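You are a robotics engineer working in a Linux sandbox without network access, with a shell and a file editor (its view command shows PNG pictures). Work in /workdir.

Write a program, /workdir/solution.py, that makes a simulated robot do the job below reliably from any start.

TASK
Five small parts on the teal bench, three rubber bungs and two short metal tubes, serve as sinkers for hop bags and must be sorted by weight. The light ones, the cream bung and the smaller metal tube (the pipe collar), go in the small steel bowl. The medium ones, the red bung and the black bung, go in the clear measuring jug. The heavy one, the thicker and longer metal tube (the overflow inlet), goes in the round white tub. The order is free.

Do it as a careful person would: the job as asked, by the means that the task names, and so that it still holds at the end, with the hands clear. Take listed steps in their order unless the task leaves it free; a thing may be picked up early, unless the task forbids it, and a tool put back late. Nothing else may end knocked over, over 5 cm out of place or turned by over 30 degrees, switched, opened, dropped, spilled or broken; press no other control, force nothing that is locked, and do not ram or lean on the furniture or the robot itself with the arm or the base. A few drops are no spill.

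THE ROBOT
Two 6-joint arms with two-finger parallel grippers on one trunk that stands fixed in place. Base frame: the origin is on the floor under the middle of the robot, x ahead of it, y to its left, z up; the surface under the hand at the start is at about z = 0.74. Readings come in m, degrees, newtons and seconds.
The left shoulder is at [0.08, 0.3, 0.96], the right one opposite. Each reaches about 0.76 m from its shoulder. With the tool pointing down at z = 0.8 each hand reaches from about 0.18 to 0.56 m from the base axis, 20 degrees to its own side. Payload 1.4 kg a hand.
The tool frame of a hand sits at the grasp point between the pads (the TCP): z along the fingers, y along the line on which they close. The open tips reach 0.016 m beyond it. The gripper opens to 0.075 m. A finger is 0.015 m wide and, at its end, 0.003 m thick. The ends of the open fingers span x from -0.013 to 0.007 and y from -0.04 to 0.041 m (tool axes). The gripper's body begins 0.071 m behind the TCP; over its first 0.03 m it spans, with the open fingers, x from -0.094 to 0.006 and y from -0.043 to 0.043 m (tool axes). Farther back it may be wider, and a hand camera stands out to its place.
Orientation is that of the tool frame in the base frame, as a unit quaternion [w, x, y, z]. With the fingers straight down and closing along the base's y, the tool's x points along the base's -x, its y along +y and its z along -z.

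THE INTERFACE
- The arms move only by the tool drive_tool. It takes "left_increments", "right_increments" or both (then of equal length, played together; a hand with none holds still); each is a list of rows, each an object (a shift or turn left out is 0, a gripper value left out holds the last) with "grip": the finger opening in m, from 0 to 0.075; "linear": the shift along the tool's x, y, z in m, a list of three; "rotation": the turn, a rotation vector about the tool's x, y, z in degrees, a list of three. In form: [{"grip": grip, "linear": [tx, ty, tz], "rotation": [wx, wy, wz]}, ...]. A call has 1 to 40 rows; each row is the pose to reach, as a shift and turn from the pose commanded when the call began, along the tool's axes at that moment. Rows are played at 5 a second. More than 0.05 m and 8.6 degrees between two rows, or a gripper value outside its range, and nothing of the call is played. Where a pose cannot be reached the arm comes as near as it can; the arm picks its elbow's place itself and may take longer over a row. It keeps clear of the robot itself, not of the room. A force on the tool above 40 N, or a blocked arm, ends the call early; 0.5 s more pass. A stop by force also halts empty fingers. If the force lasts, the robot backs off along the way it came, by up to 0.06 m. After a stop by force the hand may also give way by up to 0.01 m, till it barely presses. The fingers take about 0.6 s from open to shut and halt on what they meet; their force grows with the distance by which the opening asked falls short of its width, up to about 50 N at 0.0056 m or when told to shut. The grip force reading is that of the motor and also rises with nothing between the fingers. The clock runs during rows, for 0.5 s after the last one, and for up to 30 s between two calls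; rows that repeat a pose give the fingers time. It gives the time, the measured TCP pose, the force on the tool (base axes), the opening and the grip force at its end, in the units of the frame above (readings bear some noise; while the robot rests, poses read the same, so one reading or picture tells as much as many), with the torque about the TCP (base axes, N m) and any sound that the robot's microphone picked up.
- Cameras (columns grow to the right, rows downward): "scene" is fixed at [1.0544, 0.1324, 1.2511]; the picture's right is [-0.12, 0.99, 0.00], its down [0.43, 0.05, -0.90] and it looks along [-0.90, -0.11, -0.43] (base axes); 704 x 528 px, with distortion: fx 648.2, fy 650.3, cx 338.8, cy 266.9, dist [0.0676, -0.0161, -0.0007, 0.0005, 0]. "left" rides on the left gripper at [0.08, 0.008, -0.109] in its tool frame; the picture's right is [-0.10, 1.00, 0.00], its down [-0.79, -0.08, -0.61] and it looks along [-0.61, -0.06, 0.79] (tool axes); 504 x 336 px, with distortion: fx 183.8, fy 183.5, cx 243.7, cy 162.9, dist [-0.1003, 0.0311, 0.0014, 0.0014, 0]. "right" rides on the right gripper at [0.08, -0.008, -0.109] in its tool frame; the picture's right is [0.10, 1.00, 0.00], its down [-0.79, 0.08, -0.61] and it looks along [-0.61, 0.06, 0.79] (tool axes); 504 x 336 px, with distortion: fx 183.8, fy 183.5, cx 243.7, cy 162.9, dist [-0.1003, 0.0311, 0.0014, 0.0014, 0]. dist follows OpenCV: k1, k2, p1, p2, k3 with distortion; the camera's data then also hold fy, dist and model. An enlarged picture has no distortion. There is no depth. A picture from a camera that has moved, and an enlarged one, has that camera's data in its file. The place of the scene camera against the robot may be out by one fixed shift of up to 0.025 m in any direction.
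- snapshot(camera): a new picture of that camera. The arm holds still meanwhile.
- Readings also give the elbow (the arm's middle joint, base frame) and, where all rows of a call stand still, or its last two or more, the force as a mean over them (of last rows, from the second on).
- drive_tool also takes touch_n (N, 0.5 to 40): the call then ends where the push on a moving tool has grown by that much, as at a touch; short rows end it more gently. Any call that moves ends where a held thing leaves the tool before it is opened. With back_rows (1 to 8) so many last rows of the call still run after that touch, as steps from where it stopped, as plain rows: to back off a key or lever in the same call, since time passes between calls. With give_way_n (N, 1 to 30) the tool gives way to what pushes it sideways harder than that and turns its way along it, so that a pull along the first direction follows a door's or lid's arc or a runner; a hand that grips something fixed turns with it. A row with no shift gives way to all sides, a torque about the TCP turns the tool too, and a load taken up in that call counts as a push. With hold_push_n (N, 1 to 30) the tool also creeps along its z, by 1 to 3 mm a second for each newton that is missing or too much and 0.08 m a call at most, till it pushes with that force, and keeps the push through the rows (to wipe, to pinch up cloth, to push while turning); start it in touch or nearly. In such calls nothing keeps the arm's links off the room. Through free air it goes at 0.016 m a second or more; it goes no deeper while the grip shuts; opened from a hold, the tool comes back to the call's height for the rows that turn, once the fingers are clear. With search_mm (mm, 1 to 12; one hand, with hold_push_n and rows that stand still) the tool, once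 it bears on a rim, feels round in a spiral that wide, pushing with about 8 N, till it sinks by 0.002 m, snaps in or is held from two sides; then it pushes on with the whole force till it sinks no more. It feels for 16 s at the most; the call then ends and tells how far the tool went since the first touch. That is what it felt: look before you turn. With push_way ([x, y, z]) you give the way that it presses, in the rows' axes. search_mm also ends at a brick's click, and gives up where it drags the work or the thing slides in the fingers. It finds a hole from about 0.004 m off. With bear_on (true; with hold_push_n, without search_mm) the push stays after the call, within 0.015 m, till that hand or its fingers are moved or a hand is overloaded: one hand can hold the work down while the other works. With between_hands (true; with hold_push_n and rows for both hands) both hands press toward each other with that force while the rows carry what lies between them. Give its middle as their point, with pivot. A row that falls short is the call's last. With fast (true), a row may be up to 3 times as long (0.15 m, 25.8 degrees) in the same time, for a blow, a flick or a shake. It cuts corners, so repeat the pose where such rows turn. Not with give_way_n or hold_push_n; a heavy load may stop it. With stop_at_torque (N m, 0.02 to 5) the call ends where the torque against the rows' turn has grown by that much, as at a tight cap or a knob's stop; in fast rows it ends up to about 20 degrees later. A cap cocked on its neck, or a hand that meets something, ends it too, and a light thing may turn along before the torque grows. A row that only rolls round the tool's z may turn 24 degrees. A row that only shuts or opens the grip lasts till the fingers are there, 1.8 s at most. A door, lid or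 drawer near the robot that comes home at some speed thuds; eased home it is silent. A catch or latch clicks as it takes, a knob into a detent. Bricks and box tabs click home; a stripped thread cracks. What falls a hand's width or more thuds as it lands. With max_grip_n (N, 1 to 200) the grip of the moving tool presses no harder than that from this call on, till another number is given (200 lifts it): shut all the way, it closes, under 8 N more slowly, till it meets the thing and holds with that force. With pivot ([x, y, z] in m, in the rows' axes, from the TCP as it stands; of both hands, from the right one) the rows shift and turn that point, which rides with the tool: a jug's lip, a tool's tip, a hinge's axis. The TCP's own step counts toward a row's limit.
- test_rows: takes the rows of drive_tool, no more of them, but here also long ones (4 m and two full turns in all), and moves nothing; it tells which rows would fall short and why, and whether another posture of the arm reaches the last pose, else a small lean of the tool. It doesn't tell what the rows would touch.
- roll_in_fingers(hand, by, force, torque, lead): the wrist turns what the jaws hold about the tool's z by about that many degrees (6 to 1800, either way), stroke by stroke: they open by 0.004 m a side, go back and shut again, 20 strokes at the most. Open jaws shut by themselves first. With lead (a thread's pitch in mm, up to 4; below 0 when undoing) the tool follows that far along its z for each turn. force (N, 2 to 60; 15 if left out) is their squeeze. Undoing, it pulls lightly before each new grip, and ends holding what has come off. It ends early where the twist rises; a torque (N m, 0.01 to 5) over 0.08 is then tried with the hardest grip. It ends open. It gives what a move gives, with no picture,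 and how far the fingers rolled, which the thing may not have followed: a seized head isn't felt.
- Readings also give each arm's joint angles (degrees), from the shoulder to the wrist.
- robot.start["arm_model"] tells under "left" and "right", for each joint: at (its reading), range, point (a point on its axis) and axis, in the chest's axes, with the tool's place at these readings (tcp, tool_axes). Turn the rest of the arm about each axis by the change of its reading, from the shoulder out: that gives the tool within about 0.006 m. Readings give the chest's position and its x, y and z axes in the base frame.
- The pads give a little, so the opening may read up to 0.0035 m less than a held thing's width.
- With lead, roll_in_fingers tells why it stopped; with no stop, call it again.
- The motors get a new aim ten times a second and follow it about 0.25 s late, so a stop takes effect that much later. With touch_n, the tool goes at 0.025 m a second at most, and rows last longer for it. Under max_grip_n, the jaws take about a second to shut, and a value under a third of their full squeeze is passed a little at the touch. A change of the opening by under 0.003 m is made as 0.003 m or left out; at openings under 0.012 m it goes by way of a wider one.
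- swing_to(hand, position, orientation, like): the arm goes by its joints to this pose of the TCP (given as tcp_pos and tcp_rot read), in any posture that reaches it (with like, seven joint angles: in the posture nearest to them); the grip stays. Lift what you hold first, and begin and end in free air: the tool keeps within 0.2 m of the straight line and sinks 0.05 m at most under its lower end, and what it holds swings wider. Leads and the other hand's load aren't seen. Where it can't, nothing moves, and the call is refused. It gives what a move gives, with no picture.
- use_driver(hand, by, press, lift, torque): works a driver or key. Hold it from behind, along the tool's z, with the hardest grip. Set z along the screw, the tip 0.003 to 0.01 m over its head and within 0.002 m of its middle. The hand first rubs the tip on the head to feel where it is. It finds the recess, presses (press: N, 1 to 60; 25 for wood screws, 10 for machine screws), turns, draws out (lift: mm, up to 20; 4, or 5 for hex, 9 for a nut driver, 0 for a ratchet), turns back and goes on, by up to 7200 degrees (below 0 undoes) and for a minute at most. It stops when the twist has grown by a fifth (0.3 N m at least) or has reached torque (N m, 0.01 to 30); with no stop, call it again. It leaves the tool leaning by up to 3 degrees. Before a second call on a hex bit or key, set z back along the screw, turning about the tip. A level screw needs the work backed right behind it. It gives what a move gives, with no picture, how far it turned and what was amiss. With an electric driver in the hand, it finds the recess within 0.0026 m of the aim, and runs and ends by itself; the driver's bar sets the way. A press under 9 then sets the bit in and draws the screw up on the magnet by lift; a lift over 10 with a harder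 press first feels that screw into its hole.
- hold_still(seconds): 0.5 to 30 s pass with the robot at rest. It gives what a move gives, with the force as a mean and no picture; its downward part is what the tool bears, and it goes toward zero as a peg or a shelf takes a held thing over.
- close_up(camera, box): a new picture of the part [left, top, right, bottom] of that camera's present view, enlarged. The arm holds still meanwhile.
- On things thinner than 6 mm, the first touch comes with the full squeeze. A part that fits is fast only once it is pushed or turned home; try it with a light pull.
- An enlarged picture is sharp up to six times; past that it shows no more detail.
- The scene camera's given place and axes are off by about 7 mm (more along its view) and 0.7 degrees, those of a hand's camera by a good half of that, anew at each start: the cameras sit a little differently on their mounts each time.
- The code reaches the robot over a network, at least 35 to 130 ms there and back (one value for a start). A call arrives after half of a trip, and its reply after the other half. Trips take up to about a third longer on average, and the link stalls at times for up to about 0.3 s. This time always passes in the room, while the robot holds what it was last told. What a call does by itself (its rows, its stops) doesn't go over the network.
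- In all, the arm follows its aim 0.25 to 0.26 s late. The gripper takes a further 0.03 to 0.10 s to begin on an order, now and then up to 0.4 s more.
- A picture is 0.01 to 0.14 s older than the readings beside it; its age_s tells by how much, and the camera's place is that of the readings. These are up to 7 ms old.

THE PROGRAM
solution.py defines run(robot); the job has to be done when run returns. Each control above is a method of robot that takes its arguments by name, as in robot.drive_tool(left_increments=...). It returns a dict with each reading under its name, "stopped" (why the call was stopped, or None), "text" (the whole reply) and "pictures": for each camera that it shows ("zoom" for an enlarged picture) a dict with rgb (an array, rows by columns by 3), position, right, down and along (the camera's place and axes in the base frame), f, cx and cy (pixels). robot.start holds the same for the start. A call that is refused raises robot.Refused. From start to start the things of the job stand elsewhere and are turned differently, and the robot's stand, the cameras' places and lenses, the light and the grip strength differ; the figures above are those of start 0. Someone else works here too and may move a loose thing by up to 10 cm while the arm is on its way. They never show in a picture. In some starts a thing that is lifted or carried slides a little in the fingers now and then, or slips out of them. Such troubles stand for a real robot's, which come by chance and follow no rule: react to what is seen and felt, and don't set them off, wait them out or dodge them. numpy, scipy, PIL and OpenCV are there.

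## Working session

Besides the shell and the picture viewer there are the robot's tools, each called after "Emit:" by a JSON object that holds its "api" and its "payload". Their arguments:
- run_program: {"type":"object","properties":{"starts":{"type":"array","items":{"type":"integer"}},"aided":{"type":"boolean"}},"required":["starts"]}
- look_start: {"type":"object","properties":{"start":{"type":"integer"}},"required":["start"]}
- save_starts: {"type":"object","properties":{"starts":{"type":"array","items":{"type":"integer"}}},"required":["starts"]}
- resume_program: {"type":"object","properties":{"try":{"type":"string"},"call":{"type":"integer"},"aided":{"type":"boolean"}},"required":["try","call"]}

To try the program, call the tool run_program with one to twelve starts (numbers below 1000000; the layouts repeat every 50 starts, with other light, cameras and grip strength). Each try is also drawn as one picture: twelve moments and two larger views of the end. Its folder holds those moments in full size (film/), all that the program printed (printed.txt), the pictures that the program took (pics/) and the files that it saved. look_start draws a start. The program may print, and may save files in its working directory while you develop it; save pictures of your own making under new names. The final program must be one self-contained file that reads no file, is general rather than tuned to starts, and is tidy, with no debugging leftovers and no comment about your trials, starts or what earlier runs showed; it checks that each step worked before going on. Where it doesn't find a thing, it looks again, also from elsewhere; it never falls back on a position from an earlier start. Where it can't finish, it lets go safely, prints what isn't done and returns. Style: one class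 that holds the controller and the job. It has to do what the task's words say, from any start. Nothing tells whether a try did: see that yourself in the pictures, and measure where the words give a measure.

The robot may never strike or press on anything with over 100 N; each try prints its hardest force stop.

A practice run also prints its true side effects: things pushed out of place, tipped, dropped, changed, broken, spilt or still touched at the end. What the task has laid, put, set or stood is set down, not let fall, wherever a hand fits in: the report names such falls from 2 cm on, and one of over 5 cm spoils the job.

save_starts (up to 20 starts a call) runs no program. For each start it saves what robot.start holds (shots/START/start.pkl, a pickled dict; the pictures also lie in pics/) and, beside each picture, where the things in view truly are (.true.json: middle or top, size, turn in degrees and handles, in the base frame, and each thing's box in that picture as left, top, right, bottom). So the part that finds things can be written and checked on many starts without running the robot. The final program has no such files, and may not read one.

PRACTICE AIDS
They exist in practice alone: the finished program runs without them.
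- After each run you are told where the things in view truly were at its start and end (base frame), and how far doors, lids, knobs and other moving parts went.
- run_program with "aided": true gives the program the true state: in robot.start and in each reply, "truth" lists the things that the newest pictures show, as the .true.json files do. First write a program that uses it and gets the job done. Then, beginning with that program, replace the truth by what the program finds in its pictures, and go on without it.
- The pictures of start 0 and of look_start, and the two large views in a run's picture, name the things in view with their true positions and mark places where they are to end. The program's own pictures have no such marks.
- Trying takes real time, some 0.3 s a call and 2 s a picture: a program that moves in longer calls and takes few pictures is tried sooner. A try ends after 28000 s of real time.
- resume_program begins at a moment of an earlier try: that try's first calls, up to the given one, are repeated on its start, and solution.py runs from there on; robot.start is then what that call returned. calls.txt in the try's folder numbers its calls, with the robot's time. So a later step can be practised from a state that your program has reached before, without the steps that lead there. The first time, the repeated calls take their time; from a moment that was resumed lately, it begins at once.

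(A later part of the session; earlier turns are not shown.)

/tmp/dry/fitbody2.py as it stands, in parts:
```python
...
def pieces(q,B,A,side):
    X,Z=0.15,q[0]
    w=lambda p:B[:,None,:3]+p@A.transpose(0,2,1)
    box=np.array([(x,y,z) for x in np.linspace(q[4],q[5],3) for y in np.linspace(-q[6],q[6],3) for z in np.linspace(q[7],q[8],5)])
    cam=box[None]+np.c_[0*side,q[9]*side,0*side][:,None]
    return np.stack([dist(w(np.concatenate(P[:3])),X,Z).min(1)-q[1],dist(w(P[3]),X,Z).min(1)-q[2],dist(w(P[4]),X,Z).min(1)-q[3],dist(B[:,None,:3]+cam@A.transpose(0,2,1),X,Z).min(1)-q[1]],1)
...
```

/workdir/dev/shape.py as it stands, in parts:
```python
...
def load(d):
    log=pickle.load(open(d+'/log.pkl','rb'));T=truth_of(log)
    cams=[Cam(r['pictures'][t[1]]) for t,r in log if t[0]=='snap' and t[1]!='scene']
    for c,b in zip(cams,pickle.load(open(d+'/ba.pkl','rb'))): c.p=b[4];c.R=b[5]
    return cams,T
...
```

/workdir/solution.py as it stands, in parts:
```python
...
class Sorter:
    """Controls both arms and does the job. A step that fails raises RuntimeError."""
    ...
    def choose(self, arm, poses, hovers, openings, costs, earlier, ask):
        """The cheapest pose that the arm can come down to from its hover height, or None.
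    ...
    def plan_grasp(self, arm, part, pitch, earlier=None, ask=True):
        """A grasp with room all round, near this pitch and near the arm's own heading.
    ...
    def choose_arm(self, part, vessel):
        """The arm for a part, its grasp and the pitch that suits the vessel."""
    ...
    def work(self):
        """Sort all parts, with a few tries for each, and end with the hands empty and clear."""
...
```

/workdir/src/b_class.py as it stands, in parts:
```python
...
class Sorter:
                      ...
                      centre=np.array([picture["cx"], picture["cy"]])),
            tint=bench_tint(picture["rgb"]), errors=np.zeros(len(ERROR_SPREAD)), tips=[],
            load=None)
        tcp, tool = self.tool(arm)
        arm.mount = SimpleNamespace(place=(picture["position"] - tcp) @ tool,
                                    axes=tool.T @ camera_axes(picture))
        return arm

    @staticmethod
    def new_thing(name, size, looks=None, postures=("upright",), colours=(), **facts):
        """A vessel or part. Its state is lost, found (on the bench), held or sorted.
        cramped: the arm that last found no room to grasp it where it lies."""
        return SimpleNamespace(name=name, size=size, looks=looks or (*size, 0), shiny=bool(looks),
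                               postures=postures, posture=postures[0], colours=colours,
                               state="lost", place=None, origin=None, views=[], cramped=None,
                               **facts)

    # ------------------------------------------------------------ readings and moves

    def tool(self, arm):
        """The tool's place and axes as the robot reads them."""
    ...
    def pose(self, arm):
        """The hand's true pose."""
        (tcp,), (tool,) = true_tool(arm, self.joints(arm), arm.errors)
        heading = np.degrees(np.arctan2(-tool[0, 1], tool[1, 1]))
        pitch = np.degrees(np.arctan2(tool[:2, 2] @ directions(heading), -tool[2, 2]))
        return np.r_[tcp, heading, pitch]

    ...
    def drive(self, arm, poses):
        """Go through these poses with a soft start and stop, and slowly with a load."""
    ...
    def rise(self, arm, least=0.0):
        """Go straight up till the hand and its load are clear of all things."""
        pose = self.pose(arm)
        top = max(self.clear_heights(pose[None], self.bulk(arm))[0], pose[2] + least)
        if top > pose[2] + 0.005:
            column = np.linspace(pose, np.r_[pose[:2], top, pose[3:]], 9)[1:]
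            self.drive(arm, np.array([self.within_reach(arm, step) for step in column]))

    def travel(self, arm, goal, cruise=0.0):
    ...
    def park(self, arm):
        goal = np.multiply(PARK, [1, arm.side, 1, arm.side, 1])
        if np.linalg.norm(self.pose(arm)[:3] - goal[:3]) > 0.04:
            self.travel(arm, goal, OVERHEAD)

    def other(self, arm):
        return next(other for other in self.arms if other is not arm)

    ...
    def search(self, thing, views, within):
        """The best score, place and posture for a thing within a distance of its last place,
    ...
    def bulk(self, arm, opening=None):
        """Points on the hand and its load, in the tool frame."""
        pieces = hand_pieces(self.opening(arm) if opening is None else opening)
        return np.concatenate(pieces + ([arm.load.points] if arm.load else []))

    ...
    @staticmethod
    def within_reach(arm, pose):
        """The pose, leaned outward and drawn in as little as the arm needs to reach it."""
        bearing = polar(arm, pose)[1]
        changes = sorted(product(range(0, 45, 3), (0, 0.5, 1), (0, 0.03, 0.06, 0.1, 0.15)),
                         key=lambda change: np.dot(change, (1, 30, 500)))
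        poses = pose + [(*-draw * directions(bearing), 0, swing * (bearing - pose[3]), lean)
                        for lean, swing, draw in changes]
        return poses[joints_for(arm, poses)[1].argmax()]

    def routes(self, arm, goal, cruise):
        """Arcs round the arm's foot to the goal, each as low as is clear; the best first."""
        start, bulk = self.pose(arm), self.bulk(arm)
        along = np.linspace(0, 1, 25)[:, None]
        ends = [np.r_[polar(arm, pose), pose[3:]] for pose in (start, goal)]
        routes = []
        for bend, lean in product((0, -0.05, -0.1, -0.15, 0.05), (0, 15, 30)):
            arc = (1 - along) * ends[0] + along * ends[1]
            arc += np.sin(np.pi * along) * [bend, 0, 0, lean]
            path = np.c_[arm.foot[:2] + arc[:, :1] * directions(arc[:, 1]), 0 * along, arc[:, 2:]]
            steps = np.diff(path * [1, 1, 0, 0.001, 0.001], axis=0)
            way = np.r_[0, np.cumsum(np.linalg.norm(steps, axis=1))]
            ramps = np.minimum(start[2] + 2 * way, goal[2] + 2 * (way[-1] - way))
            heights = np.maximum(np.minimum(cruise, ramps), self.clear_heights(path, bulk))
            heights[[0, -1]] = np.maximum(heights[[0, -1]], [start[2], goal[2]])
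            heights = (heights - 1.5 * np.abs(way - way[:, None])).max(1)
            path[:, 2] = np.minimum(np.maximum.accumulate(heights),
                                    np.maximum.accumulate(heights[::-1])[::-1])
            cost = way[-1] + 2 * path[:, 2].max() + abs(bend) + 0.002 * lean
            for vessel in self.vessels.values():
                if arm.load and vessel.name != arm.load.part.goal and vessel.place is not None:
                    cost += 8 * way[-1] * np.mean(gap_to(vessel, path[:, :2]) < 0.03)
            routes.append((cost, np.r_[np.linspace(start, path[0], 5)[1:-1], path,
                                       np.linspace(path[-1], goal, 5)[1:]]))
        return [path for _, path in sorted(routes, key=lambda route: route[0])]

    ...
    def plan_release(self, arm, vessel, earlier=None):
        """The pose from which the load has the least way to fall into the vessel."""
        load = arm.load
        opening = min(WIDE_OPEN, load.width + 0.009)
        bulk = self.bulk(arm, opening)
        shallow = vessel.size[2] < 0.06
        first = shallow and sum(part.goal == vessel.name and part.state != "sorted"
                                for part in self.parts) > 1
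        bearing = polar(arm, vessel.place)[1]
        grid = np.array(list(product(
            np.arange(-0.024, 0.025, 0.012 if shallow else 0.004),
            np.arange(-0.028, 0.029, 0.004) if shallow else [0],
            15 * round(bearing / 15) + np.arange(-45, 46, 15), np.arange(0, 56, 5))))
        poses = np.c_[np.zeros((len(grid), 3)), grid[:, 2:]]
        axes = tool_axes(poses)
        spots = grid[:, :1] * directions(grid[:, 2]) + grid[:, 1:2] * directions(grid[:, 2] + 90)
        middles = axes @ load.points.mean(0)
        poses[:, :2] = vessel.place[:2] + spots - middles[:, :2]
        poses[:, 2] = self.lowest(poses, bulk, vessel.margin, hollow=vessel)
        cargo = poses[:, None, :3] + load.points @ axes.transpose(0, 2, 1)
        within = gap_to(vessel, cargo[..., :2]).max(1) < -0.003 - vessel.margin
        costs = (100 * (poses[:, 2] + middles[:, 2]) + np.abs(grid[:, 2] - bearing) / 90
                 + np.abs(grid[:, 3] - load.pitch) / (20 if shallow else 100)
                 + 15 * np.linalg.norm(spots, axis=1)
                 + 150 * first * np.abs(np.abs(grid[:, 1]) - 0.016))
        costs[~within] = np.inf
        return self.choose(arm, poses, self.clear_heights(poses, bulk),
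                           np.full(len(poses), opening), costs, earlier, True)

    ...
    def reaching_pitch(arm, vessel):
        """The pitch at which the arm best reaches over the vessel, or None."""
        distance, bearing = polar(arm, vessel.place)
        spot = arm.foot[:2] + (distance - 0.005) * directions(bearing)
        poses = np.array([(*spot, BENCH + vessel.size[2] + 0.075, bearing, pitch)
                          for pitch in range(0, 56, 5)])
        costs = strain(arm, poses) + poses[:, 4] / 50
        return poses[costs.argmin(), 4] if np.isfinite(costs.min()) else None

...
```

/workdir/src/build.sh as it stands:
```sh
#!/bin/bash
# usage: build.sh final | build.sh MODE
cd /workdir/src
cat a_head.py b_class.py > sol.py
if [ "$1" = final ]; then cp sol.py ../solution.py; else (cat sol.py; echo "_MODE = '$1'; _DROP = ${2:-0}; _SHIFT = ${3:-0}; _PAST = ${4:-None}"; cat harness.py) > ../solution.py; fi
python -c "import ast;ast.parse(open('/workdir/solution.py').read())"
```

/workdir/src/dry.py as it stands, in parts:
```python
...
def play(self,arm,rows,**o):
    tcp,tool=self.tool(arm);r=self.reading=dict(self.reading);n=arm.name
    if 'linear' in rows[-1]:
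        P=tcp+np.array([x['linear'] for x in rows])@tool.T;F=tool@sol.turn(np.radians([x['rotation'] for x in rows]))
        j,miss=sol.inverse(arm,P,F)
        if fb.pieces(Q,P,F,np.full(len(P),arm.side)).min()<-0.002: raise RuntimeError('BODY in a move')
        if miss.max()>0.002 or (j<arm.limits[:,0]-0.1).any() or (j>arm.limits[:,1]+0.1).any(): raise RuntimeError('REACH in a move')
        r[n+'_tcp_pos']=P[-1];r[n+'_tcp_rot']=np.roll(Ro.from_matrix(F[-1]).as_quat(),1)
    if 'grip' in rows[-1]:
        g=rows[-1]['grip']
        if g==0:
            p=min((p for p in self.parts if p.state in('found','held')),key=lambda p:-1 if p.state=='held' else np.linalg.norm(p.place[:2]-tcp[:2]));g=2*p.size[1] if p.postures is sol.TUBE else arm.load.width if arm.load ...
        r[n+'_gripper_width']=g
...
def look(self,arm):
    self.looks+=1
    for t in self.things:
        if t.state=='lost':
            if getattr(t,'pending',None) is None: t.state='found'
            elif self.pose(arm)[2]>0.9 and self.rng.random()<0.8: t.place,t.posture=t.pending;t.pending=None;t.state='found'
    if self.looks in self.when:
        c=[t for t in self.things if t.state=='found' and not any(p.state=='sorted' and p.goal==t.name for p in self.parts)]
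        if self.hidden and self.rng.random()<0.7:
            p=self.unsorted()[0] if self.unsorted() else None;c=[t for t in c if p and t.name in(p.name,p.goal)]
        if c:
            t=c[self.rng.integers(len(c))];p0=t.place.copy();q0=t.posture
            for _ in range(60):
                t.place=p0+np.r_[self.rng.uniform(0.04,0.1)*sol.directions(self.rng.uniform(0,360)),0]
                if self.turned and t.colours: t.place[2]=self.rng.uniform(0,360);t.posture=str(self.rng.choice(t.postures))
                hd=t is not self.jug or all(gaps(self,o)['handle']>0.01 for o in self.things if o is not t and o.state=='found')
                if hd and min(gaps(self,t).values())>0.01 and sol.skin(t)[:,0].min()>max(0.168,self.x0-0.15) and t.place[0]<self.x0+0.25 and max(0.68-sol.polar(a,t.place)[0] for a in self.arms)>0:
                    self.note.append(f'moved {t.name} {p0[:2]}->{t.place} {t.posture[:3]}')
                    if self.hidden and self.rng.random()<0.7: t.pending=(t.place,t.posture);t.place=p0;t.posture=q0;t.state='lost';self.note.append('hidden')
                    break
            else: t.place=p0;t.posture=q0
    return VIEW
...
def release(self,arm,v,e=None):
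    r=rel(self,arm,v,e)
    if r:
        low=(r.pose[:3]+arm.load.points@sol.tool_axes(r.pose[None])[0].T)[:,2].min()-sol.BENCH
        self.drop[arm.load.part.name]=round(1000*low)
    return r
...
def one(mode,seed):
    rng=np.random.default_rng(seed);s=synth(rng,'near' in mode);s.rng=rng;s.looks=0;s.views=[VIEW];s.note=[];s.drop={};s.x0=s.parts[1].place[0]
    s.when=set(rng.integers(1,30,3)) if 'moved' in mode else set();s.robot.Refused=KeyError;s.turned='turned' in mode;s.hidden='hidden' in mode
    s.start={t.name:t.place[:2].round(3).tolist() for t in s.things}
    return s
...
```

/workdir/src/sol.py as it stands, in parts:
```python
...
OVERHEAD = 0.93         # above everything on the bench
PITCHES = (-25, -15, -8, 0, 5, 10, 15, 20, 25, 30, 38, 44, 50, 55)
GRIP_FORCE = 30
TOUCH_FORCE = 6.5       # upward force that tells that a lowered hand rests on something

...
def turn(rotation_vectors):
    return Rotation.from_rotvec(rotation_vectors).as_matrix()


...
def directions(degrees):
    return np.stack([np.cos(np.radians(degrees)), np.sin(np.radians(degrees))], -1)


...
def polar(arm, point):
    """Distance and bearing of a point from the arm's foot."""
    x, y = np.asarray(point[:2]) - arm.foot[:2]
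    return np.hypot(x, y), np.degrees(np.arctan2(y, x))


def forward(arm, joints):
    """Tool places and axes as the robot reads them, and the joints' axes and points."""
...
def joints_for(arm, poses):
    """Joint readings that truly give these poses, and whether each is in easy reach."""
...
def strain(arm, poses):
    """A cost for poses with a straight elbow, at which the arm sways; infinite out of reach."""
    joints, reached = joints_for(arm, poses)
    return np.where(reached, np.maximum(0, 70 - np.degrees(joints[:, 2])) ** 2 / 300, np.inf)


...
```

```bash
cd /workdir/src && python - <<'E'
s=open('dry.py').read()
a="        r[n+'_tcp_pos']=P[-1];r[n+'_tcp_rot']=np.roll(Ro.from_matrix(F[-1]).as_quat(),1)\n"
b="""        if self.noisy:
            far=np.linalg.norm(P[-1]-tcp)>0.02
            jn=j[-1:]+np.radians(self.rng.normal(0,1,6)*[0.3,0.5,0.9,0.6,0.4,0.4])*(1 if far else 0.1);P,F=sol.forward(arm,jn)[:2]
"""+a
assert a in s; s=s.replace(a,b)
s=s.replace("if miss.max()>0.002 or (j<arm.limits[:,0]-0.1).any() or","if miss.max()>0.002 or (j<arm.limits[:,0]-[0.1,0.1,0.25,0.1,0.1,0.1]).any() or")
s=s.replace("s.hidden='hidden' in mode","s.hidden='hidden' in mode;s.noisy='noisy' in mode;s.far='far' in mode")
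s=s.replace("t.place=p0+np.r_[self.rng.uniform(0.04,0.1)*sol.directions(self.rng.uniform(0,360)),0]","t.place=p0+np.r_[self.rng.uniform(0.04+0.03*self.far,0.1)*sol.directions(self.rng.uniform(-70,70) if self.far else self.rng.uniform(0,360)),0]")
s=s.replace("t.place[0]<self.x0+0.25 and max(0.68-sol.polar","t.place[0]<self.x0+0.25+0.05*self.far and max(0.68+0.04*self.far-sol.polar")
s=s.replace("if t.state=='found' and not any(p.state=='sorted' and p.goal==t.name for p in self.parts)]","if t.state=='found' and not getattr(t,'shoved',0) and not any(p.state=='sorted' and p.goal==t.name for p in self.parts)]")
s=s.replace("                    if self.hidden and self.rng.random()<0.7: t.pending","                    t.shoved=1\n                    if self.hidden and self.rng.random()<0.7: t.pending")
s=s.replace("set(rng.integers(1,30,3)) if 'moved' in mode","set(rng.integers(1,34,7 if 'far' in mode else 3)) if 'moved' in mode")
s=s.replace("c=[t for t in c if p and t.name in(p.name,p.goal)]","c=[t for t in c if p and t.name in(p.goal if self.far else p.name,p.goal)]")
s=s.replace("self.drop[arm.load.part.name]=round(1000*low)","self.drop[arm.load.part.name]=f'{1000*low:.0f}@{r.pose[4]:.0f}'")
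open('dry.py','w').write(s)
E
export OMP_NUM_THREADS=1 OPENBLAS_NUM_THREADS=1; for i in 0 1; do timeout 540 python dry.py moved_hidden_noisy_far $((300+i*20)) $((320+i*20)) > /tmp/dry_old_$i.txt 2>&1 & done; wait; cat /tmp/dry_old_[01].txt | awk '{print $3}' | sort | uniq -c; grep -h -v " ok " /tmp/dry_old_[01].txt | python -c "
import sys,re,collections
for l in sys.stdin:
    print(l.split()[1],l.split()[2],re.findall(r'moved (\w+ \w+) \[.*?\]->\[ *(\S+ +\S+)',l),dict(collections.Counter(re.findall(r'Setback: ([^.]*)',l))))"
```

```text
      2 FAIL
      7 SETBACK
     27 ok
303 FAIL [('white tub', '0.642 -0.11'), ('measuring jug', '0.707   0.107'), ('black bung', '0.435  0.039')] {}
304 SETBACK [('steel bowl', '0.621   0.168'), ('pipe collar', '0.447 0.139'), ('white tub', '0.557  -0.335')] {'the right hand finds no room': 1}
309 FAIL [('steel bowl', '0.53    0.415'), ('measuring jug', '0.709   0.038'), ('white tub', '0.618  -0.148')] {}
311 SETBACK [('white tub', '0.479 -0.249'), ('measuring jug', '0.6     0.083')] {'the right hand finds no room': 1}
314 SETBACK [('steel bowl', '0.644   0.242'), ('white tub', '0.617  -0.131'), ('measuring jug', '0.684  0.1'), ('black bung', '0.53    0.073')] {'the left hand finds no room': 1}
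322 SETBACK [('overflow inlet', '0.411 -0.119'), ('measuring jug', '0.639  -0.02'), ('black bung', '0.492   0.043'), ('white tub', '0.61   -0.247')] {'the right hand finds no room': 1}
331 SETBACK [('red bung', '0.407 -0.04'), ('white tub', '0.548  -0.262'), ('measuring jug', '0.632   0.049')] {'the right hand finds no room': 1}
333 SETBACK [('steel bowl', '0.572  0.329'), ('red bung', '0.3    -0.013'), ('white tub', '0.566 -0.259'), ('black bung', '0.472   0.137'), ('measuring jug', '0.628   0.006')] {'the left hand finds no room': 1}
336 SETBACK [('steel bowl', '0.56   0.253'), ('black bung', '0.412 -0.129'), ('measuring jug', '0.62   -0.132'), ('white tub', '0.564  -0.324')] {'the right hand finds no room': 1}
```

```bash
cd /workdir/src && export OMP_NUM_THREADS=1 OPENBLAS_NUM_THREADS=1 && cat > edge.py <<'E'
"""Can the arm leave poses at and just past the edge of its easy reach?"""
from dry import *
import json
def put(s,arm,j):
    P,F=sol.forward(arm,j)[:2];r=s.reading=dict(s.reading)
    r[arm.name+'_tcp_pos']=P[0];r[arm.name+'_tcp_rot']=np.roll(Ro.from_matrix(F[0]).as_quat(),1)
bad=n=0
for seed in range(int(sys.argv[1])):
    s=one('noisy',seed);rng=s.rng
    for k in range(4):
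        arm=s.arms[k%2]
        if seed==0 and k==1: j=np.radians([[25.117,51.841,33.173,70.014,89.208,1.649]])
        else:
            b=-arm.side*rng.uniform(-15,40)
            p=s.within_reach(arm,np.r_[arm.foot[:2]+rng.uniform(0.5,0.72)*sol.directions(b),rng.uniform(0.93,1.0),b,rng.uniform(0,20)])
            j=sol.joints_for(arm,p[None])[0];j[0,2]=min(j[0,2],np.radians(rng.uniform(29,40)))
        put(s,arm,j);n+=1
        try: s.park(arm)
        except RuntimeError as e: bad+=1;print(seed,k,s.pose(arm).round(2),np.degrees(j[0]).round(),e) if bad<4 else 0
print(bad,'stuck of',n)
E
python edge.py 12
python - <<'E'
s=open('b_class.py').read()
def sub(a,b):
    global s
    assert s.count(a)==1,(s.count(a),a); s=s.replace(a,b)
sub("""            self.drive(arm, np.array([self.within_reach(arm, step) for step in column]))
""","""            self.drive(arm, np.array([self.within_reach(arm, step, 0) for step in column]))
""")
sub('''    def within_reach(arm, pose):
        """The pose, leaned outward and drawn in as little as the arm needs to reach it."""
''','''    def within_reach(arm, pose, spare=0.01):
        """The pose, leaned outward and drawn in as little as the arm needs to reach it
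        with so much to spare, outward and upward."""
''')
sub("""        return poses[joints_for(arm, poses)[1].argmax()]
""","""        beyond = poses + spare * np.r_[directions(bearing), 1, 0, 0]
        return poses[joints_for(arm, beyond)[1].argmax()]
""")
sub("""        start, bulk = self.pose(arm), self.bulk(arm)
""","""        start, bulk = self.within_reach(arm, self.pose(arm)), self.bulk(arm)
""")
sub("""            15 * round(bearing / 15) + np.arange(-45, 46, 15), np.arange(0, 56, 5))))
""","""            15 * round(bearing / 15) + np.arange(-45, 46, 15), np.arange(0, FLATTEST + 1, 5))))
""")
sub("""                 + 15 * np.linalg.norm(spots, axis=1)
""","""                 + 15 * np.linalg.norm(spots, axis=1) + np.maximum(0, grid[:, 3] - PITCHES[-1])
""")
sub('''    @staticmethod
    def reaching_pitch(arm, vessel):
        """The pitch at which the arm best reaches over the vessel, or None."""
        distance, bearing = polar(arm, vessel.place)
''','''    def reaching_pitch(self, arm, vessel):
        """The pitch at which the arm best reaches over the vessel, or None.
        Only the nearer arm may stretch out flat for it."""
        distance, bearing = polar(arm, vessel.place)
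        most = FLATTEST if distance <= polar(self.other(arm), vessel.place)[0] else PITCHES[-1]
''')
sub("""                          for pitch in range(0, 56, 5)])
        costs = strain(arm, poses) + poses[:, 4] / 50
""","""                          for pitch in range(0, most + 1, 5)])
        costs = strain(arm, poses) + poses[:, 4] / 50 + np.maximum(0, poses[:, 4] - PITCHES[-1])
""")
open('b_class.py','w').write(s)
s=open('a_head.py').read()
sub("""PITCHES = (-25, -15, -8, 0, 5, 10, 15, 20, 25, 30, 38, 44, 50, 55)
""","""PITCHES = (-25, -15, -8, 0, 5, 10, 15, 20, 25, 30, 38, 44, 50, 55)
FLATTEST = 75           # pitch over a vessel that is out of reach at those of a grasp
""")
open('a_head.py','w').write(s)
E
cat a_head.py b_class.py > sol.py; python edge.py 25; grep -n "sol" rep.py | head -5
```

```text
0 0 [ 0.67  0.37  1.03  6.78 50.48] [-8. 52. 30. 45. 90.  2.] the left arm has no clear way
0 1 [ 0.53 -0.08  0.96 21.03 20.34] [25. 52. 33. 70. 89.  2.] the right arm has no clear way
0 2 [ 0.61  0.23  0.96 -7.23 30.17] [ 6. 55. 32. 60. 90.  2.] the left arm has no clear way
27 stuck of 48
0 stuck of 100
4:import sol
14:            if n=='measuring jug': c[:2]-=0.012*sol.directions(o['yaw'])
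18:    log=pickle.load(open(f'/workdir/runs/{d}/log.pkl','rb'));s=sol.Sorter(NS(start=log[0][2]));T={};truth_update(T,log[0][2])
24:    n=2+2*len(sol.LOOKOUTS);views=[]
27:    for a in s.arms: a.tips=sol.find_tips(a,[v for v in views if v.arm is a])
```

```bash
cd /workdir/src && export OMP_NUM_THREADS=1 OPENBLAS_NUM_THREADS=1; cat > drysum.py <<'E'
import sys,re,collections,glob
C=collections.Counter();D=collections.defaultdict(list)
for f in sys.argv[1:]:
  for l in open(f):
    w=l.split()
    if len(w)<3 or not w[1].isdigit(): print('??',l[:200]);continue
    C[w[0],w[2]]+=1
    drops=eval(re.search(r'\[.*?\]',l).group(0))
    for n,d in zip(('cream','collar','inlet','black','red'),drops):
        if d: D[n].append((int(d.split('@')[0]),d,w[1]))
    sb=dict(collections.Counter(re.findall(r'Setback: ([^.]*)',l)))
    if w[2]=='FAIL' or any('no room' not in k or v>2 for k,v in sb.items()) or l.count('relay')>1:
        print(w[0],w[1],w[2],drops,re.findall(r'moved (\w+ \w+) \[.*?\]->\[ *(\S+ +\S+)',l),sb,'relays',l.count('relay'))
print(dict(C))
for n,v in D.items(): print(n,[f'{d}/{s}' for _,d,s in sorted(v)[::-1][:6]])
E
(python dry.py moved_hidden_noisy_far 300 345 > /tmp/d0.txt 2>&1; python dry.py moved_hidden_noisy 400 430 >> /tmp/d0.txt 2>&1) &
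(python dry.py moved_hidden_noisy_far 345 390 > /tmp/d1.txt 2>&1; python dry.py moved_hidden_noisy_near 500 530 >> /tmp/d1.txt 2>&1) &
wait; python drysum.py /tmp/d0.txt /tmp/d1.txt
```

```text
Still running in the background as job /tmp/bash_jobs.1000/a4b4cb3433c4 (pid 15067).
```

```bash
cd /workdir/src && python drysum.py /tmp/d0.txt /tmp/d1.txt
```

```text
{('moved_hidden_noisy_far', 'ok'): 63, ('moved_hidden_noisy_far', 'SETBACK'): 11}
cream ['16@55/351', '16@55/319', '15@45/305', '15@40/373', '15@20/350', '15@15/349']
collar ['24@40/370', '24@40/347', '23@35/321', '22@45/373', '22@40/369', '22@35/327']
inlet ['37@50/306', '12@45/373', '12@45/359', '11@45/303', '10@55/358', '8@45/366']
black ['129@60/351', '129@55/303', '128@55/372', '127@60/319', '127@55/356', '126@55/367']
red ['129@60/351', '129@55/356', '128@55/377', '127@60/319', '127@55/372', '127@55/367']
```

```bash
cd /workdir/src && cat > /tmp/far_mode.py <<'E'

def _far(self):
    S = Sorter; choose_arm, reaching, choose = S.choose_arm, S.reaching_pitch, S.choose
    least = 70 if self.robot.start['clock'] is not None and int(1e4 * abs(self.robot.start['left_tcp_pos'][0])) % 2 else 0
    def far_arm(self, part, vessel):
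        if vessel is not self.jug: return choose_arm(self, part, vessel)
        arm = max(self.arms, key=lambda a: polar(a, vessel.place)[0])
        grasp = self.plan_grasp(arm, part, 15, ask=False)
        print('far arm', part.name, arm.name, round(polar(arm, vessel.place)[0], 3), 'least', least, bool(grasp))
        return (arm, grasp, 15) if grasp else choose_arm(self, part, vessel)
    def flat(self, arm, poses, hovers, openings, costs, earlier, ask):
        jug = arm.load and arm.load.part.goal == 'measuring jug' and poses[:, 4].max() == FLATTEST
        if jug: costs = costs + 100 * (poses[:, 4] < least)
        plan = choose(self, arm, poses, hovers, openings, costs, earlier, ask)
        if jug and not earlier: print('   release', plan and plan.pose)
        return plan
    S.choose_arm, S.choose = far_arm, flat
    S.reaching_pitch = lambda self, arm, v: 55 if v is self.jug else reaching(self, arm, v)
    self.work()
Sorter.far = _far
E
./build.sh far 0 0 && cat /tmp/far_mode.py >> ../solution.py && python -c "import ast;ast.parse(open('/workdir/solution.py').read())" && echo built
```

```text
built
```

Emit:
{"api": "run_program", "payload": {"starts": [623,630,613,640], "aided": true}}

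```text
start 623: the program ran to its end; ended at 329 s after 275 calls; force stops 0; side effects: none; picture: runs/049_start623/film.png
truly, at the start (base frame, m): pipe collar middle [0.41, 0.27, 0.749], turned -90.0 degrees; weighing bowl middle [0.603, 0.305, 0.763], turned -4.0 degrees; rubber bung middle [0.322, 0.142, 0.754], turned -106.0 degrees; rubber bung middle [0.438, -0.023, 0.754], turned 49.0 degrees; measuring jug middle [0.62, 0.097, 0.812], turned 67.0 degrees; rubber bung middle [0.459, 0.111, 0.754], turned 140.0 degrees; overflow inlet middle [0.4, -0.14, 0.753], turned -90.0 degrees; grist tub middle [0.502, -0.262, 0.783], turned 8.0 degrees; teaspoon middle [0.57, -0.47, 0.747], turned -85.0 degrees; yeast glass middle [0.695, -0.31, 0.79], turned -90.0 degrees; lid middle [0.725, -0.11, 0.829], turned -83.0 degrees; hop jar middle [0.725, -0.11, 0.786], turned -83.0 degrees; crown cap middle [0.74, -0.44, 0.743], turned -90.0 degrees; crown cap middle [0.74, -0.5, 0.743], turned -90.0 degrees; lid middle [0.65, -0.64, 0.859], turned -102.0 degrees; grain scoop middle [0.765, 0.13, 0.761], turned -87.0 degrees
truly, at the end (base frame, m): pipe collar middle [0.602, 0.325, 0.756], turned -87.0 degrees; weighing bowl middle [0.603, 0.305, 0.763], turned -4.0 degrees; rubber bung middle [0.603, 0.288, 0.761], turned -76.0 degrees; measuring jug middle [0.62, 0.098, 0.812], turned 67.0 degrees; grist tub middle [0.502, -0.262, 0.783], turned 8.0 degrees; teaspoon middle [0.57, -0.47, 0.747], turned -85.0 degrees; left bench drawer middle [0.45, 0.26, 0.628], slid to 0.0 (shut 0.0, open 0.34); right bench drawer middle [0.45, -0.64, 0.628], slid to 0.0 (shut 0.0, open 0.34); middle bench drawer middle [0.45, -0.19, 0.628],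 slid to 0.0 (shut 0.0, open 0.34); lid middle [0.65, -0.64, 0.859], turned -102.0 degrees
truly, parts that move: middle bench drawer slides from 0 (shut) to 340 (open) mm: 0 at the start, 0 to 0 on the way, 0 at the end; left bench drawer slides from 0 (shut) to 340 (open) mm: 0 at the start, 0 to 0 on the way, 0 at the end; kitchen scale tare button slides from 0 (shut) to 2 (open) mm: -0 at the start, -0 to -0 on the way, -0 at the end; right bench drawer slides from 0 (shut) to 340 (open) mm: 0 at the start, 0 to 0 on the way, 0 at the end
far arm black bung right 0.675 least 0 True
   release [ 0.599  0.073  0.891 30.    55.   ]
far arm red bung right 0.675 least 0 True
   release [ 0.594  0.07   0.894 30.    55.   ]
calls 276 clock 329.2 cpu 68

start 630: the program ran to its end; ended at 340 s after 278 calls; force stops 0; side effects: none; picture: runs/049_start630/film.png
truly, at the start (base frame, m): pipe collar middle [0.41, 0.27, 0.749], turned -90.0 degrees; weighing bowl middle [0.582, 0.255, 0.763], turned 157.0 degrees; rubber bung middle [0.343, 0.156, 0.754], turned 149.0 degrees; rubber bung middle [0.496, -0.001, 0.754], turned -9.0 degrees; measuring jug middle [0.63, 0.074, 0.812], turned 95.0 degrees; rubber bung middle [0.415, 0.045, 0.754], turned 22.0 degrees; overflow inlet middle [0.4, -0.14, 0.753], turned -90.0 degrees; grist tub middle [0.579, -0.162, 0.783], turned 106.0 degrees; teaspoon middle [0.57, -0.47, 0.747], turned -85.0 degrees; yeast glass middle [0.695, -0.31, 0.79], turned -90.0 degrees; lid middle [0.725, -0.11, 0.829], turned -83.0 degrees; hop jar middle [0.725, -0.11, 0.786], turned -83.0 degrees; crown cap middle [0.74, -0.5, 0.743], turned -90.0 degrees; lid middle [0.65, -0.64, 0.859], turned -102.0 degrees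; grain scoop middle [0.765, 0.13, 0.761], turned -87.0 degrees; malt jar middle [0.65, -0.64, 0.801], turned -102.0 degrees
truly, at the end (base frame, m): pipe collar middle [0.582, 0.236, 0.756], turned -85.0 degrees; weighing bowl middle [0.582, 0.255, 0.763], turned 157.0 degrees; rubber bung middle [0.581, 0.27, 0.761], turned 179.0 degrees; measuring jug middle [0.631, 0.074, 0.812], turned 95.0 degrees; overflow inlet middle [0.58, -0.162, 0.757], turned -75.0 degrees; grist tub middle [0.579, -0.162, 0.783], turned 106.0 degrees; teaspoon middle [0.57, -0.47, 0.747], turned -85.0 degrees; left bench drawer middle [0.45, 0.26, 0.628], slid to 0.0 (shut 0.0, open 0.34); right bench drawer middle [0.45, -0.64, 0.628], slid to 0.0 (shut 0.0, open 0.34); middle bench drawer middle [0.45, -0.19, 0.628], slid to 0.0 (shut 0.0, open 0.34); lid middle [0.65, -0.64, 0.859], turned -102.0 degrees
truly, parts that move: middle bench drawer slides from 0 (shut) to 340 (open) mm: 0 at the start, 0 to 0 on the way, 0 at the end; left bench drawer slides from 0 (shut) to 340 (open) mm: 0 at the start, 0 to 0 on the way, 0 at the end; right bench drawer slides from 0 (shut) to 340 (open) mm: 0 at the start, 0 to 0 on the way, 0 at the end; kitchen scale tare button slides from 0 (shut) to 2 (open) mm: -0 at the start, -0 to -0 on the way, -0 at the end
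far arm black bung right 0.675 least 0 True
   release [ 0.616  0.049  0.891 30.    55.   ]
far arm red bung right 0.675 least 0 True
   release [ 0.62   0.051  0.888 30.    55.   ]
calls 279 clock 339.7 cpu 69

start 613: the program ran to its end; ended at 340 s after 279 calls; force stops 0; side effects: none; picture: runs/049_start613/film.png
truly, at the start (base frame, m): pipe collar middle [0.36, 0.27, 0.749], turned -90.0 degrees; weighing bowl middle [0.46, 0.392, 0.763], turned 0.0 degrees; rubber bung middle [0.304, 0.211, 0.754], turned 74.0 degrees; rubber bung middle [0.429, 0.032, 0.754], turned 40.0 degrees; measuring jug middle [0.599, 0.115, 0.812], turned 91.0 degrees; rubber bung middle [0.431, 0.126, 0.754], turned 95.0 degrees; overflow inlet middle [0.35, -0.14, 0.753], turned -90.0 degrees; grist tub middle [0.514, -0.117, 0.783], turned 98.0 degrees; teaspoon middle [0.52, -0.47, 0.747], turned -85.0 degrees; yeast glass middle [0.645, -0.31, 0.79], turned -90.0 degrees; lid middle [0.675, -0.11, 0.829], turned -83.0 degrees; hop jar middle [0.675, -0.11, 0.786], turned -83.0 degrees; crown cap middle [0.69, -0.44, 0.743], turned -90.0 degrees; crown cap middle [0.69, -0.5, 0.743], turned -90.0 degrees; grain scoop middle [0.715, 0.13, 0.761], turned -87.0 degrees; lid middle [0.6, -0.64, 0.859], turned -102.0 degrees
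truly, at the end (base frame, m): pipe collar middle [0.456, 0.411, 0.756], turned -76.0 degrees; weighing bowl middle [0.46, 0.392, 0.763], turned 0.0 degrees; rubber bung middle [0.464, 0.376, 0.761], turned 104.0 degrees; measuring jug middle [0.605, 0.119, 0.812], turned 92.0 degrees; overflow inlet middle [0.515, -0.118, 0.757], turned -75.0 degrees; grist tub middle [0.514, -0.117, 0.783], turned 98.0 degrees; teaspoon middle [0.52, -0.47, 0.747], turned -85.0 degrees; lid middle [0.6, -0.64, 0.859], turned -102.0 degrees; yeast glass middle [0.645, -0.31, 0.79], turned -90.0 degrees; malt jar middle [0.6, -0.64, 0.801], turned -102.0 degrees; middle bench drawer middle [0.4, -0.19, 0.628], slid to 0.0 (shut 0.0, open 0.34)
truly, parts that move: kitchen scale tare button slides from 0 (shut) to 2 (open) mm: -0 at the start, -0 to -0 on the way, -0 at the end; middle bench drawer slides from 0 (shut) to 340 (open) mm: 0 at the start, 0 to 0 on the way, 0 at the end
far arm black bung right 0.672 least 70 True
   release [ 0.602  0.1    0.89  30.    70.   ]
far arm red bung right 0.671 least 70 True
   release [ 0.605  0.102  0.889 30.    70.   ]
calls 280 clock 339.5 cpu 69

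start 640: the program ran to its end; ended at 336 s after 286 calls; force stops 0; side effects: none; picture: runs/049_start640/film.png
truly, at the start (base frame, m): pipe collar middle [0.41, 0.27, 0.749], turned -90.0 degrees; weighing bowl middle [0.471, 0.376, 0.763], turned 7.0 degrees; rubber bung middle [0.318, 0.093, 0.754], turned -116.0 degrees; rubber bung middle [0.38, -0.068, 0.754], turned -150.0 degrees; measuring jug middle [0.621, 0.071, 0.812], turned 178.0 degrees; rubber bung middle [0.382, 0.017, 0.754], turned 4.0 degrees; overflow inlet middle [0.4, -0.14, 0.753], turned -90.0 degrees; grist tub middle [0.549, -0.19, 0.783], turned 74.0 degrees; teaspoon middle [0.57, -0.47, 0.747], turned -85.0 degrees; yeast glass middle [0.695, -0.31, 0.79], turned -90.0 degrees; lid middle [0.725, -0.11, 0.829], turned -83.0 degrees; hop jar middle [0.725, -0.11, 0.786], turned -83.0 degrees; lid middle [0.65, -0.64, 0.859], turned -102.0 degrees; grain scoop middle [0.765, 0.13, 0.761], turned -87.0 degrees; malt jar middle [0.65, -0.64, 0.801], turned -102.0 degrees
truly, at the end (base frame, m): pipe collar middle [0.466, 0.394, 0.756], turned -76.0 degrees; weighing bowl middle [0.471, 0.376, 0.763], turned 7.0 degrees; rubber bung middle [0.474, 0.36, 0.761], turned 45.0 degrees; measuring jug middle [0.621, 0.071, 0.812], turned 179.0 degrees; grist tub middle [0.549, -0.19, 0.783], turned 74.0 degrees; teaspoon middle [0.57, -0.47, 0.747], turned -85.0 degrees; left bench drawer middle [0.45, 0.26, 0.628], slid to 0.0 (shut 0.0, open 0.34); right bench drawer middle [0.45, -0.64, 0.628], slid to 0.0 (shut 0.0, open 0.34); middle bench drawer middle [0.45, -0.19, 0.628], slid to 0.0 (shut 0.0, open 0.34); lid middle [0.65, -0.64, 0.859], turned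 -102.0 degrees
truly, parts that move: middle bench drawer slides from 0 (shut) to 340 (open) mm: 0 at the start, 0 to 0 on the way, 0 at the end; left bench drawer slides from 0 (shut) to 340 (open) mm: 0 at the start, 0 to 0 on the way, 0 at the end; right bench drawer slides from 0 (shut) to 340 (open) mm: 0 at the start, 0 to 0 on the way, 0 at the end; kitchen scale tare button slides from 0 (shut) to 2 (open) mm: -0 at the start, -0 to -0 on the way, -0 at the end
far arm black bung right 0.688 least 0 True
   release [ 0.616  0.058  0.897 30.    60.   ]
far arm red bung right 0.689 least 0 True
   release [ 0.617  0.059  0.895 30.    60.   ]
calls 287 clock 336.3 cpu 67
```

```bash
cd /workdir && export OMP_NUM_THREADS=1 OPENBLAS_NUM_THREADS=1 && src/build.sh final && md5sum solution.py && rm -f /tmp/v[0-9].png && python src/verify.py 049_start623,.62,.098,.502,-.262 049_start630,.631,.074,.579,-.162 049_start613,.605,.119,.514,-.117 049_start640,.621,.071,.549,-.19 && python -c "
import cv2
im=cv2.imread('/tmp/v0.png'); cv2.imwrite('/tmp/v.png',cv2.resize(im,None,fx=0.7,fy=0.7,interpolation=cv2.INTER_AREA))"; python src/drysum.py /tmp/d0.txt /tmp/d1.txt; awk 'length>100' solution.py | wc -l
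```

```text
33e62017d19b5f74e34f15bfaa6172dc  solution.py
moved_hidden_noisy_far 385 FAIL ['14@15', '16@15', '7@20', '101@40', '101@45'] [('black bung', '0.216   0.13'), ('overflow inlet', '0.34  -0.111'), ('white tub', '0.498  -0.355'), ('measuring jug', '0.538   0.027')] {'BODY in a move': 12} relays 9
{('moved_hidden_noisy_far', 'ok'): 77, ('moved_hidden_noisy_far', 'SETBACK'): 12, ('moved_hidden_noisy', 'ok'): 1, ('moved_hidden_noisy_far', 'FAIL'): 1, ('moved_hidden_noisy_near', 'ok'): 1}
cream ['16@55/351', '16@55/319', '15@45/305', '15@40/373', '15@20/350', '15@15/349']
collar ['24@40/387', '24@40/370', '24@40/347', '23@35/321', '22@45/373', '22@40/369']
inlet ['37@50/306', '12@45/387', '12@45/373', '12@45/359', '11@45/303', '10@55/358']
black ['129@60/351', '129@55/303', '128@55/372', '127@60/319', '127@55/356', '126@55/367']
red ['129@60/351', '129@55/356', '128@55/377', '127@60/319', '127@55/372', '127@55/367']
0
```

View /tmp/v.png

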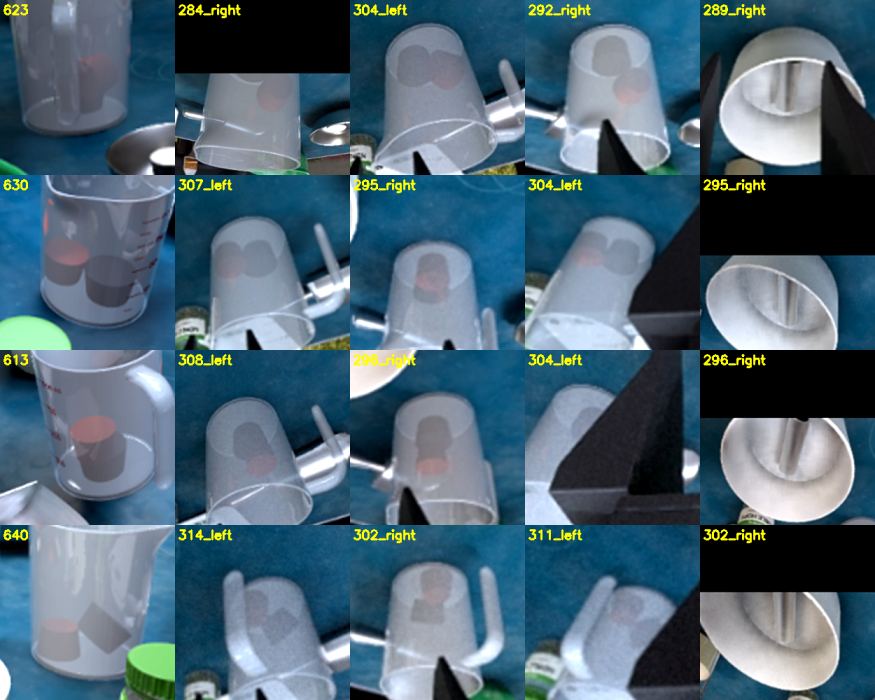

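```bash
cd /workdir/src && export OMP_NUM_THREADS=1 OPENBLAS_NUM_THREADS=1 && cat > /tmp/t385.py <<'E'
import sys; sys.path.insert(0,'/workdir/src')
from dry import *
import traceback
np.set_printoptions(suppress=True,precision=3,linewidth=170)
s=one('moved_hidden_noisy_far',385); n=[0]
P0=S.play
def play(self,arm,rows,**o):
    try: P0(self,arm,rows,**o)
    except RuntimeError as e:
        tcp,tool=self.tool(arm)
        P=tcp+np.array([x['linear'] for x in rows])@tool.T;F=tool@sol.turn(np.radians([x['rotation'] for x in rows]))
        print(e,arm.name,[f.name for f in traceback.extract_stack()[-7:-1]],'pose',self.pose(arm),'load',arm.load and arm.load.part.name)
        print('  here',1000*fb.pieces(Q,tcp[None],tool[None],np.full(1,arm.side)).min(),'rows',np.array([1000*fb.pieces(Q,p[None],f[None],np.full(1,arm.side)).min() for p,f in zip(P,F)]).round(), 'end',P[-1])
        n[0]+=1
        if n[0]>=3: sys.exit()
        raise
S.play=play
for name in('plan_grasp','plan_rest'):
    def w(f,name=name):
        def g(self,*a,**k):
            r=f(self,*a,**k)
            if k.get('ask',True) and r and (name=='plan_rest' or 'black' in a[1].name): print(name,a[0].name,r.pose,r.hover[2])
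            return r
        return g
    setattr(S,name,w(getattr(S,name)))
s.work()
E
python /tmp/t385.py 2>&1 | tail -20; grep -rh "fall short\|out of reach" /workdir/runs/04[01]_*/trace.txt | cut -c1-220 | head -3
```

```text
plan_grasp left [  0.213   0.132   0.763 -45.     -8.   ] 0.8358934673132375
plan_grasp left [  0.213   0.132   0.763 -45.     -8.   ] 0.8358934673132375
plan_grasp left [  0.213   0.132   0.763 -45.     -8.   ] 0.8358934673132375
BODY in a move right ['sort', 'put_in', 'approach', 'travel', 'rise', 'drive'] pose [ 0.196 -0.134  0.8    0.266 -1.866] load red bung
  here -2.9209762388101113 rows [-3. -3. -3. -3.  6. 29. 52. 70. 82. 86. 86.] end [ 0.165 -0.14   0.966]
Setback: BODY in a move.
plan_rest right [ 0.287 -0.125  0.766 37.568  0.   ] 0.8011522875663769
BODY in a move right ['put_down', 'put_down', 'approach', 'travel', 'rise', 'drive'] pose [ 0.196 -0.134  0.8    0.266 -1.866] load red bung
  here -2.9209762388101113 rows [-3. -3. -3. -3.  6. 29. 52. 70. 82. 86. 86.] end [ 0.165 -0.14   0.966]
Setback: BODY in a move.
plan_rest right [ 0.287 -0.125  0.766 37.568  0.   ] 0.8011522875663769
BODY in a move right ['put_down', 'put_down', 'approach', 'travel', 'rise', 'drive'] pose [ 0.196 -0.134  0.8    0.266 -1.866] load red bung
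  here -2.9209762388101113 rows [-3. -3. -3. -3.  6. 29. 52. 70. 82. 86. 86.] end [ 0.165 -0.14   0.966]
[ 45 t=  75.2]    test_rows: left hand would fall short: row 6, 7, 8, 9, 10, 11, 12, 13, 14, 15, 16 (row 6: the arm would meet the robot's body; short by 0.02 m and 0.0 degrees; no clear po
[ 87 t= 123.8]    test_rows: left hand would fall short: row 16 (row 16: the arm would meet the robot's body; short by 0.017 m and 0.0 degrees; no clear posture reaches the last pose from h
[129 t= 172.6]    test_rows: right hand would fall short: row 16 (row 16: the arm would meet the robot's body; short by 0.012 m and 0.0 degrees; no clear posture reaches the last pose from 
```

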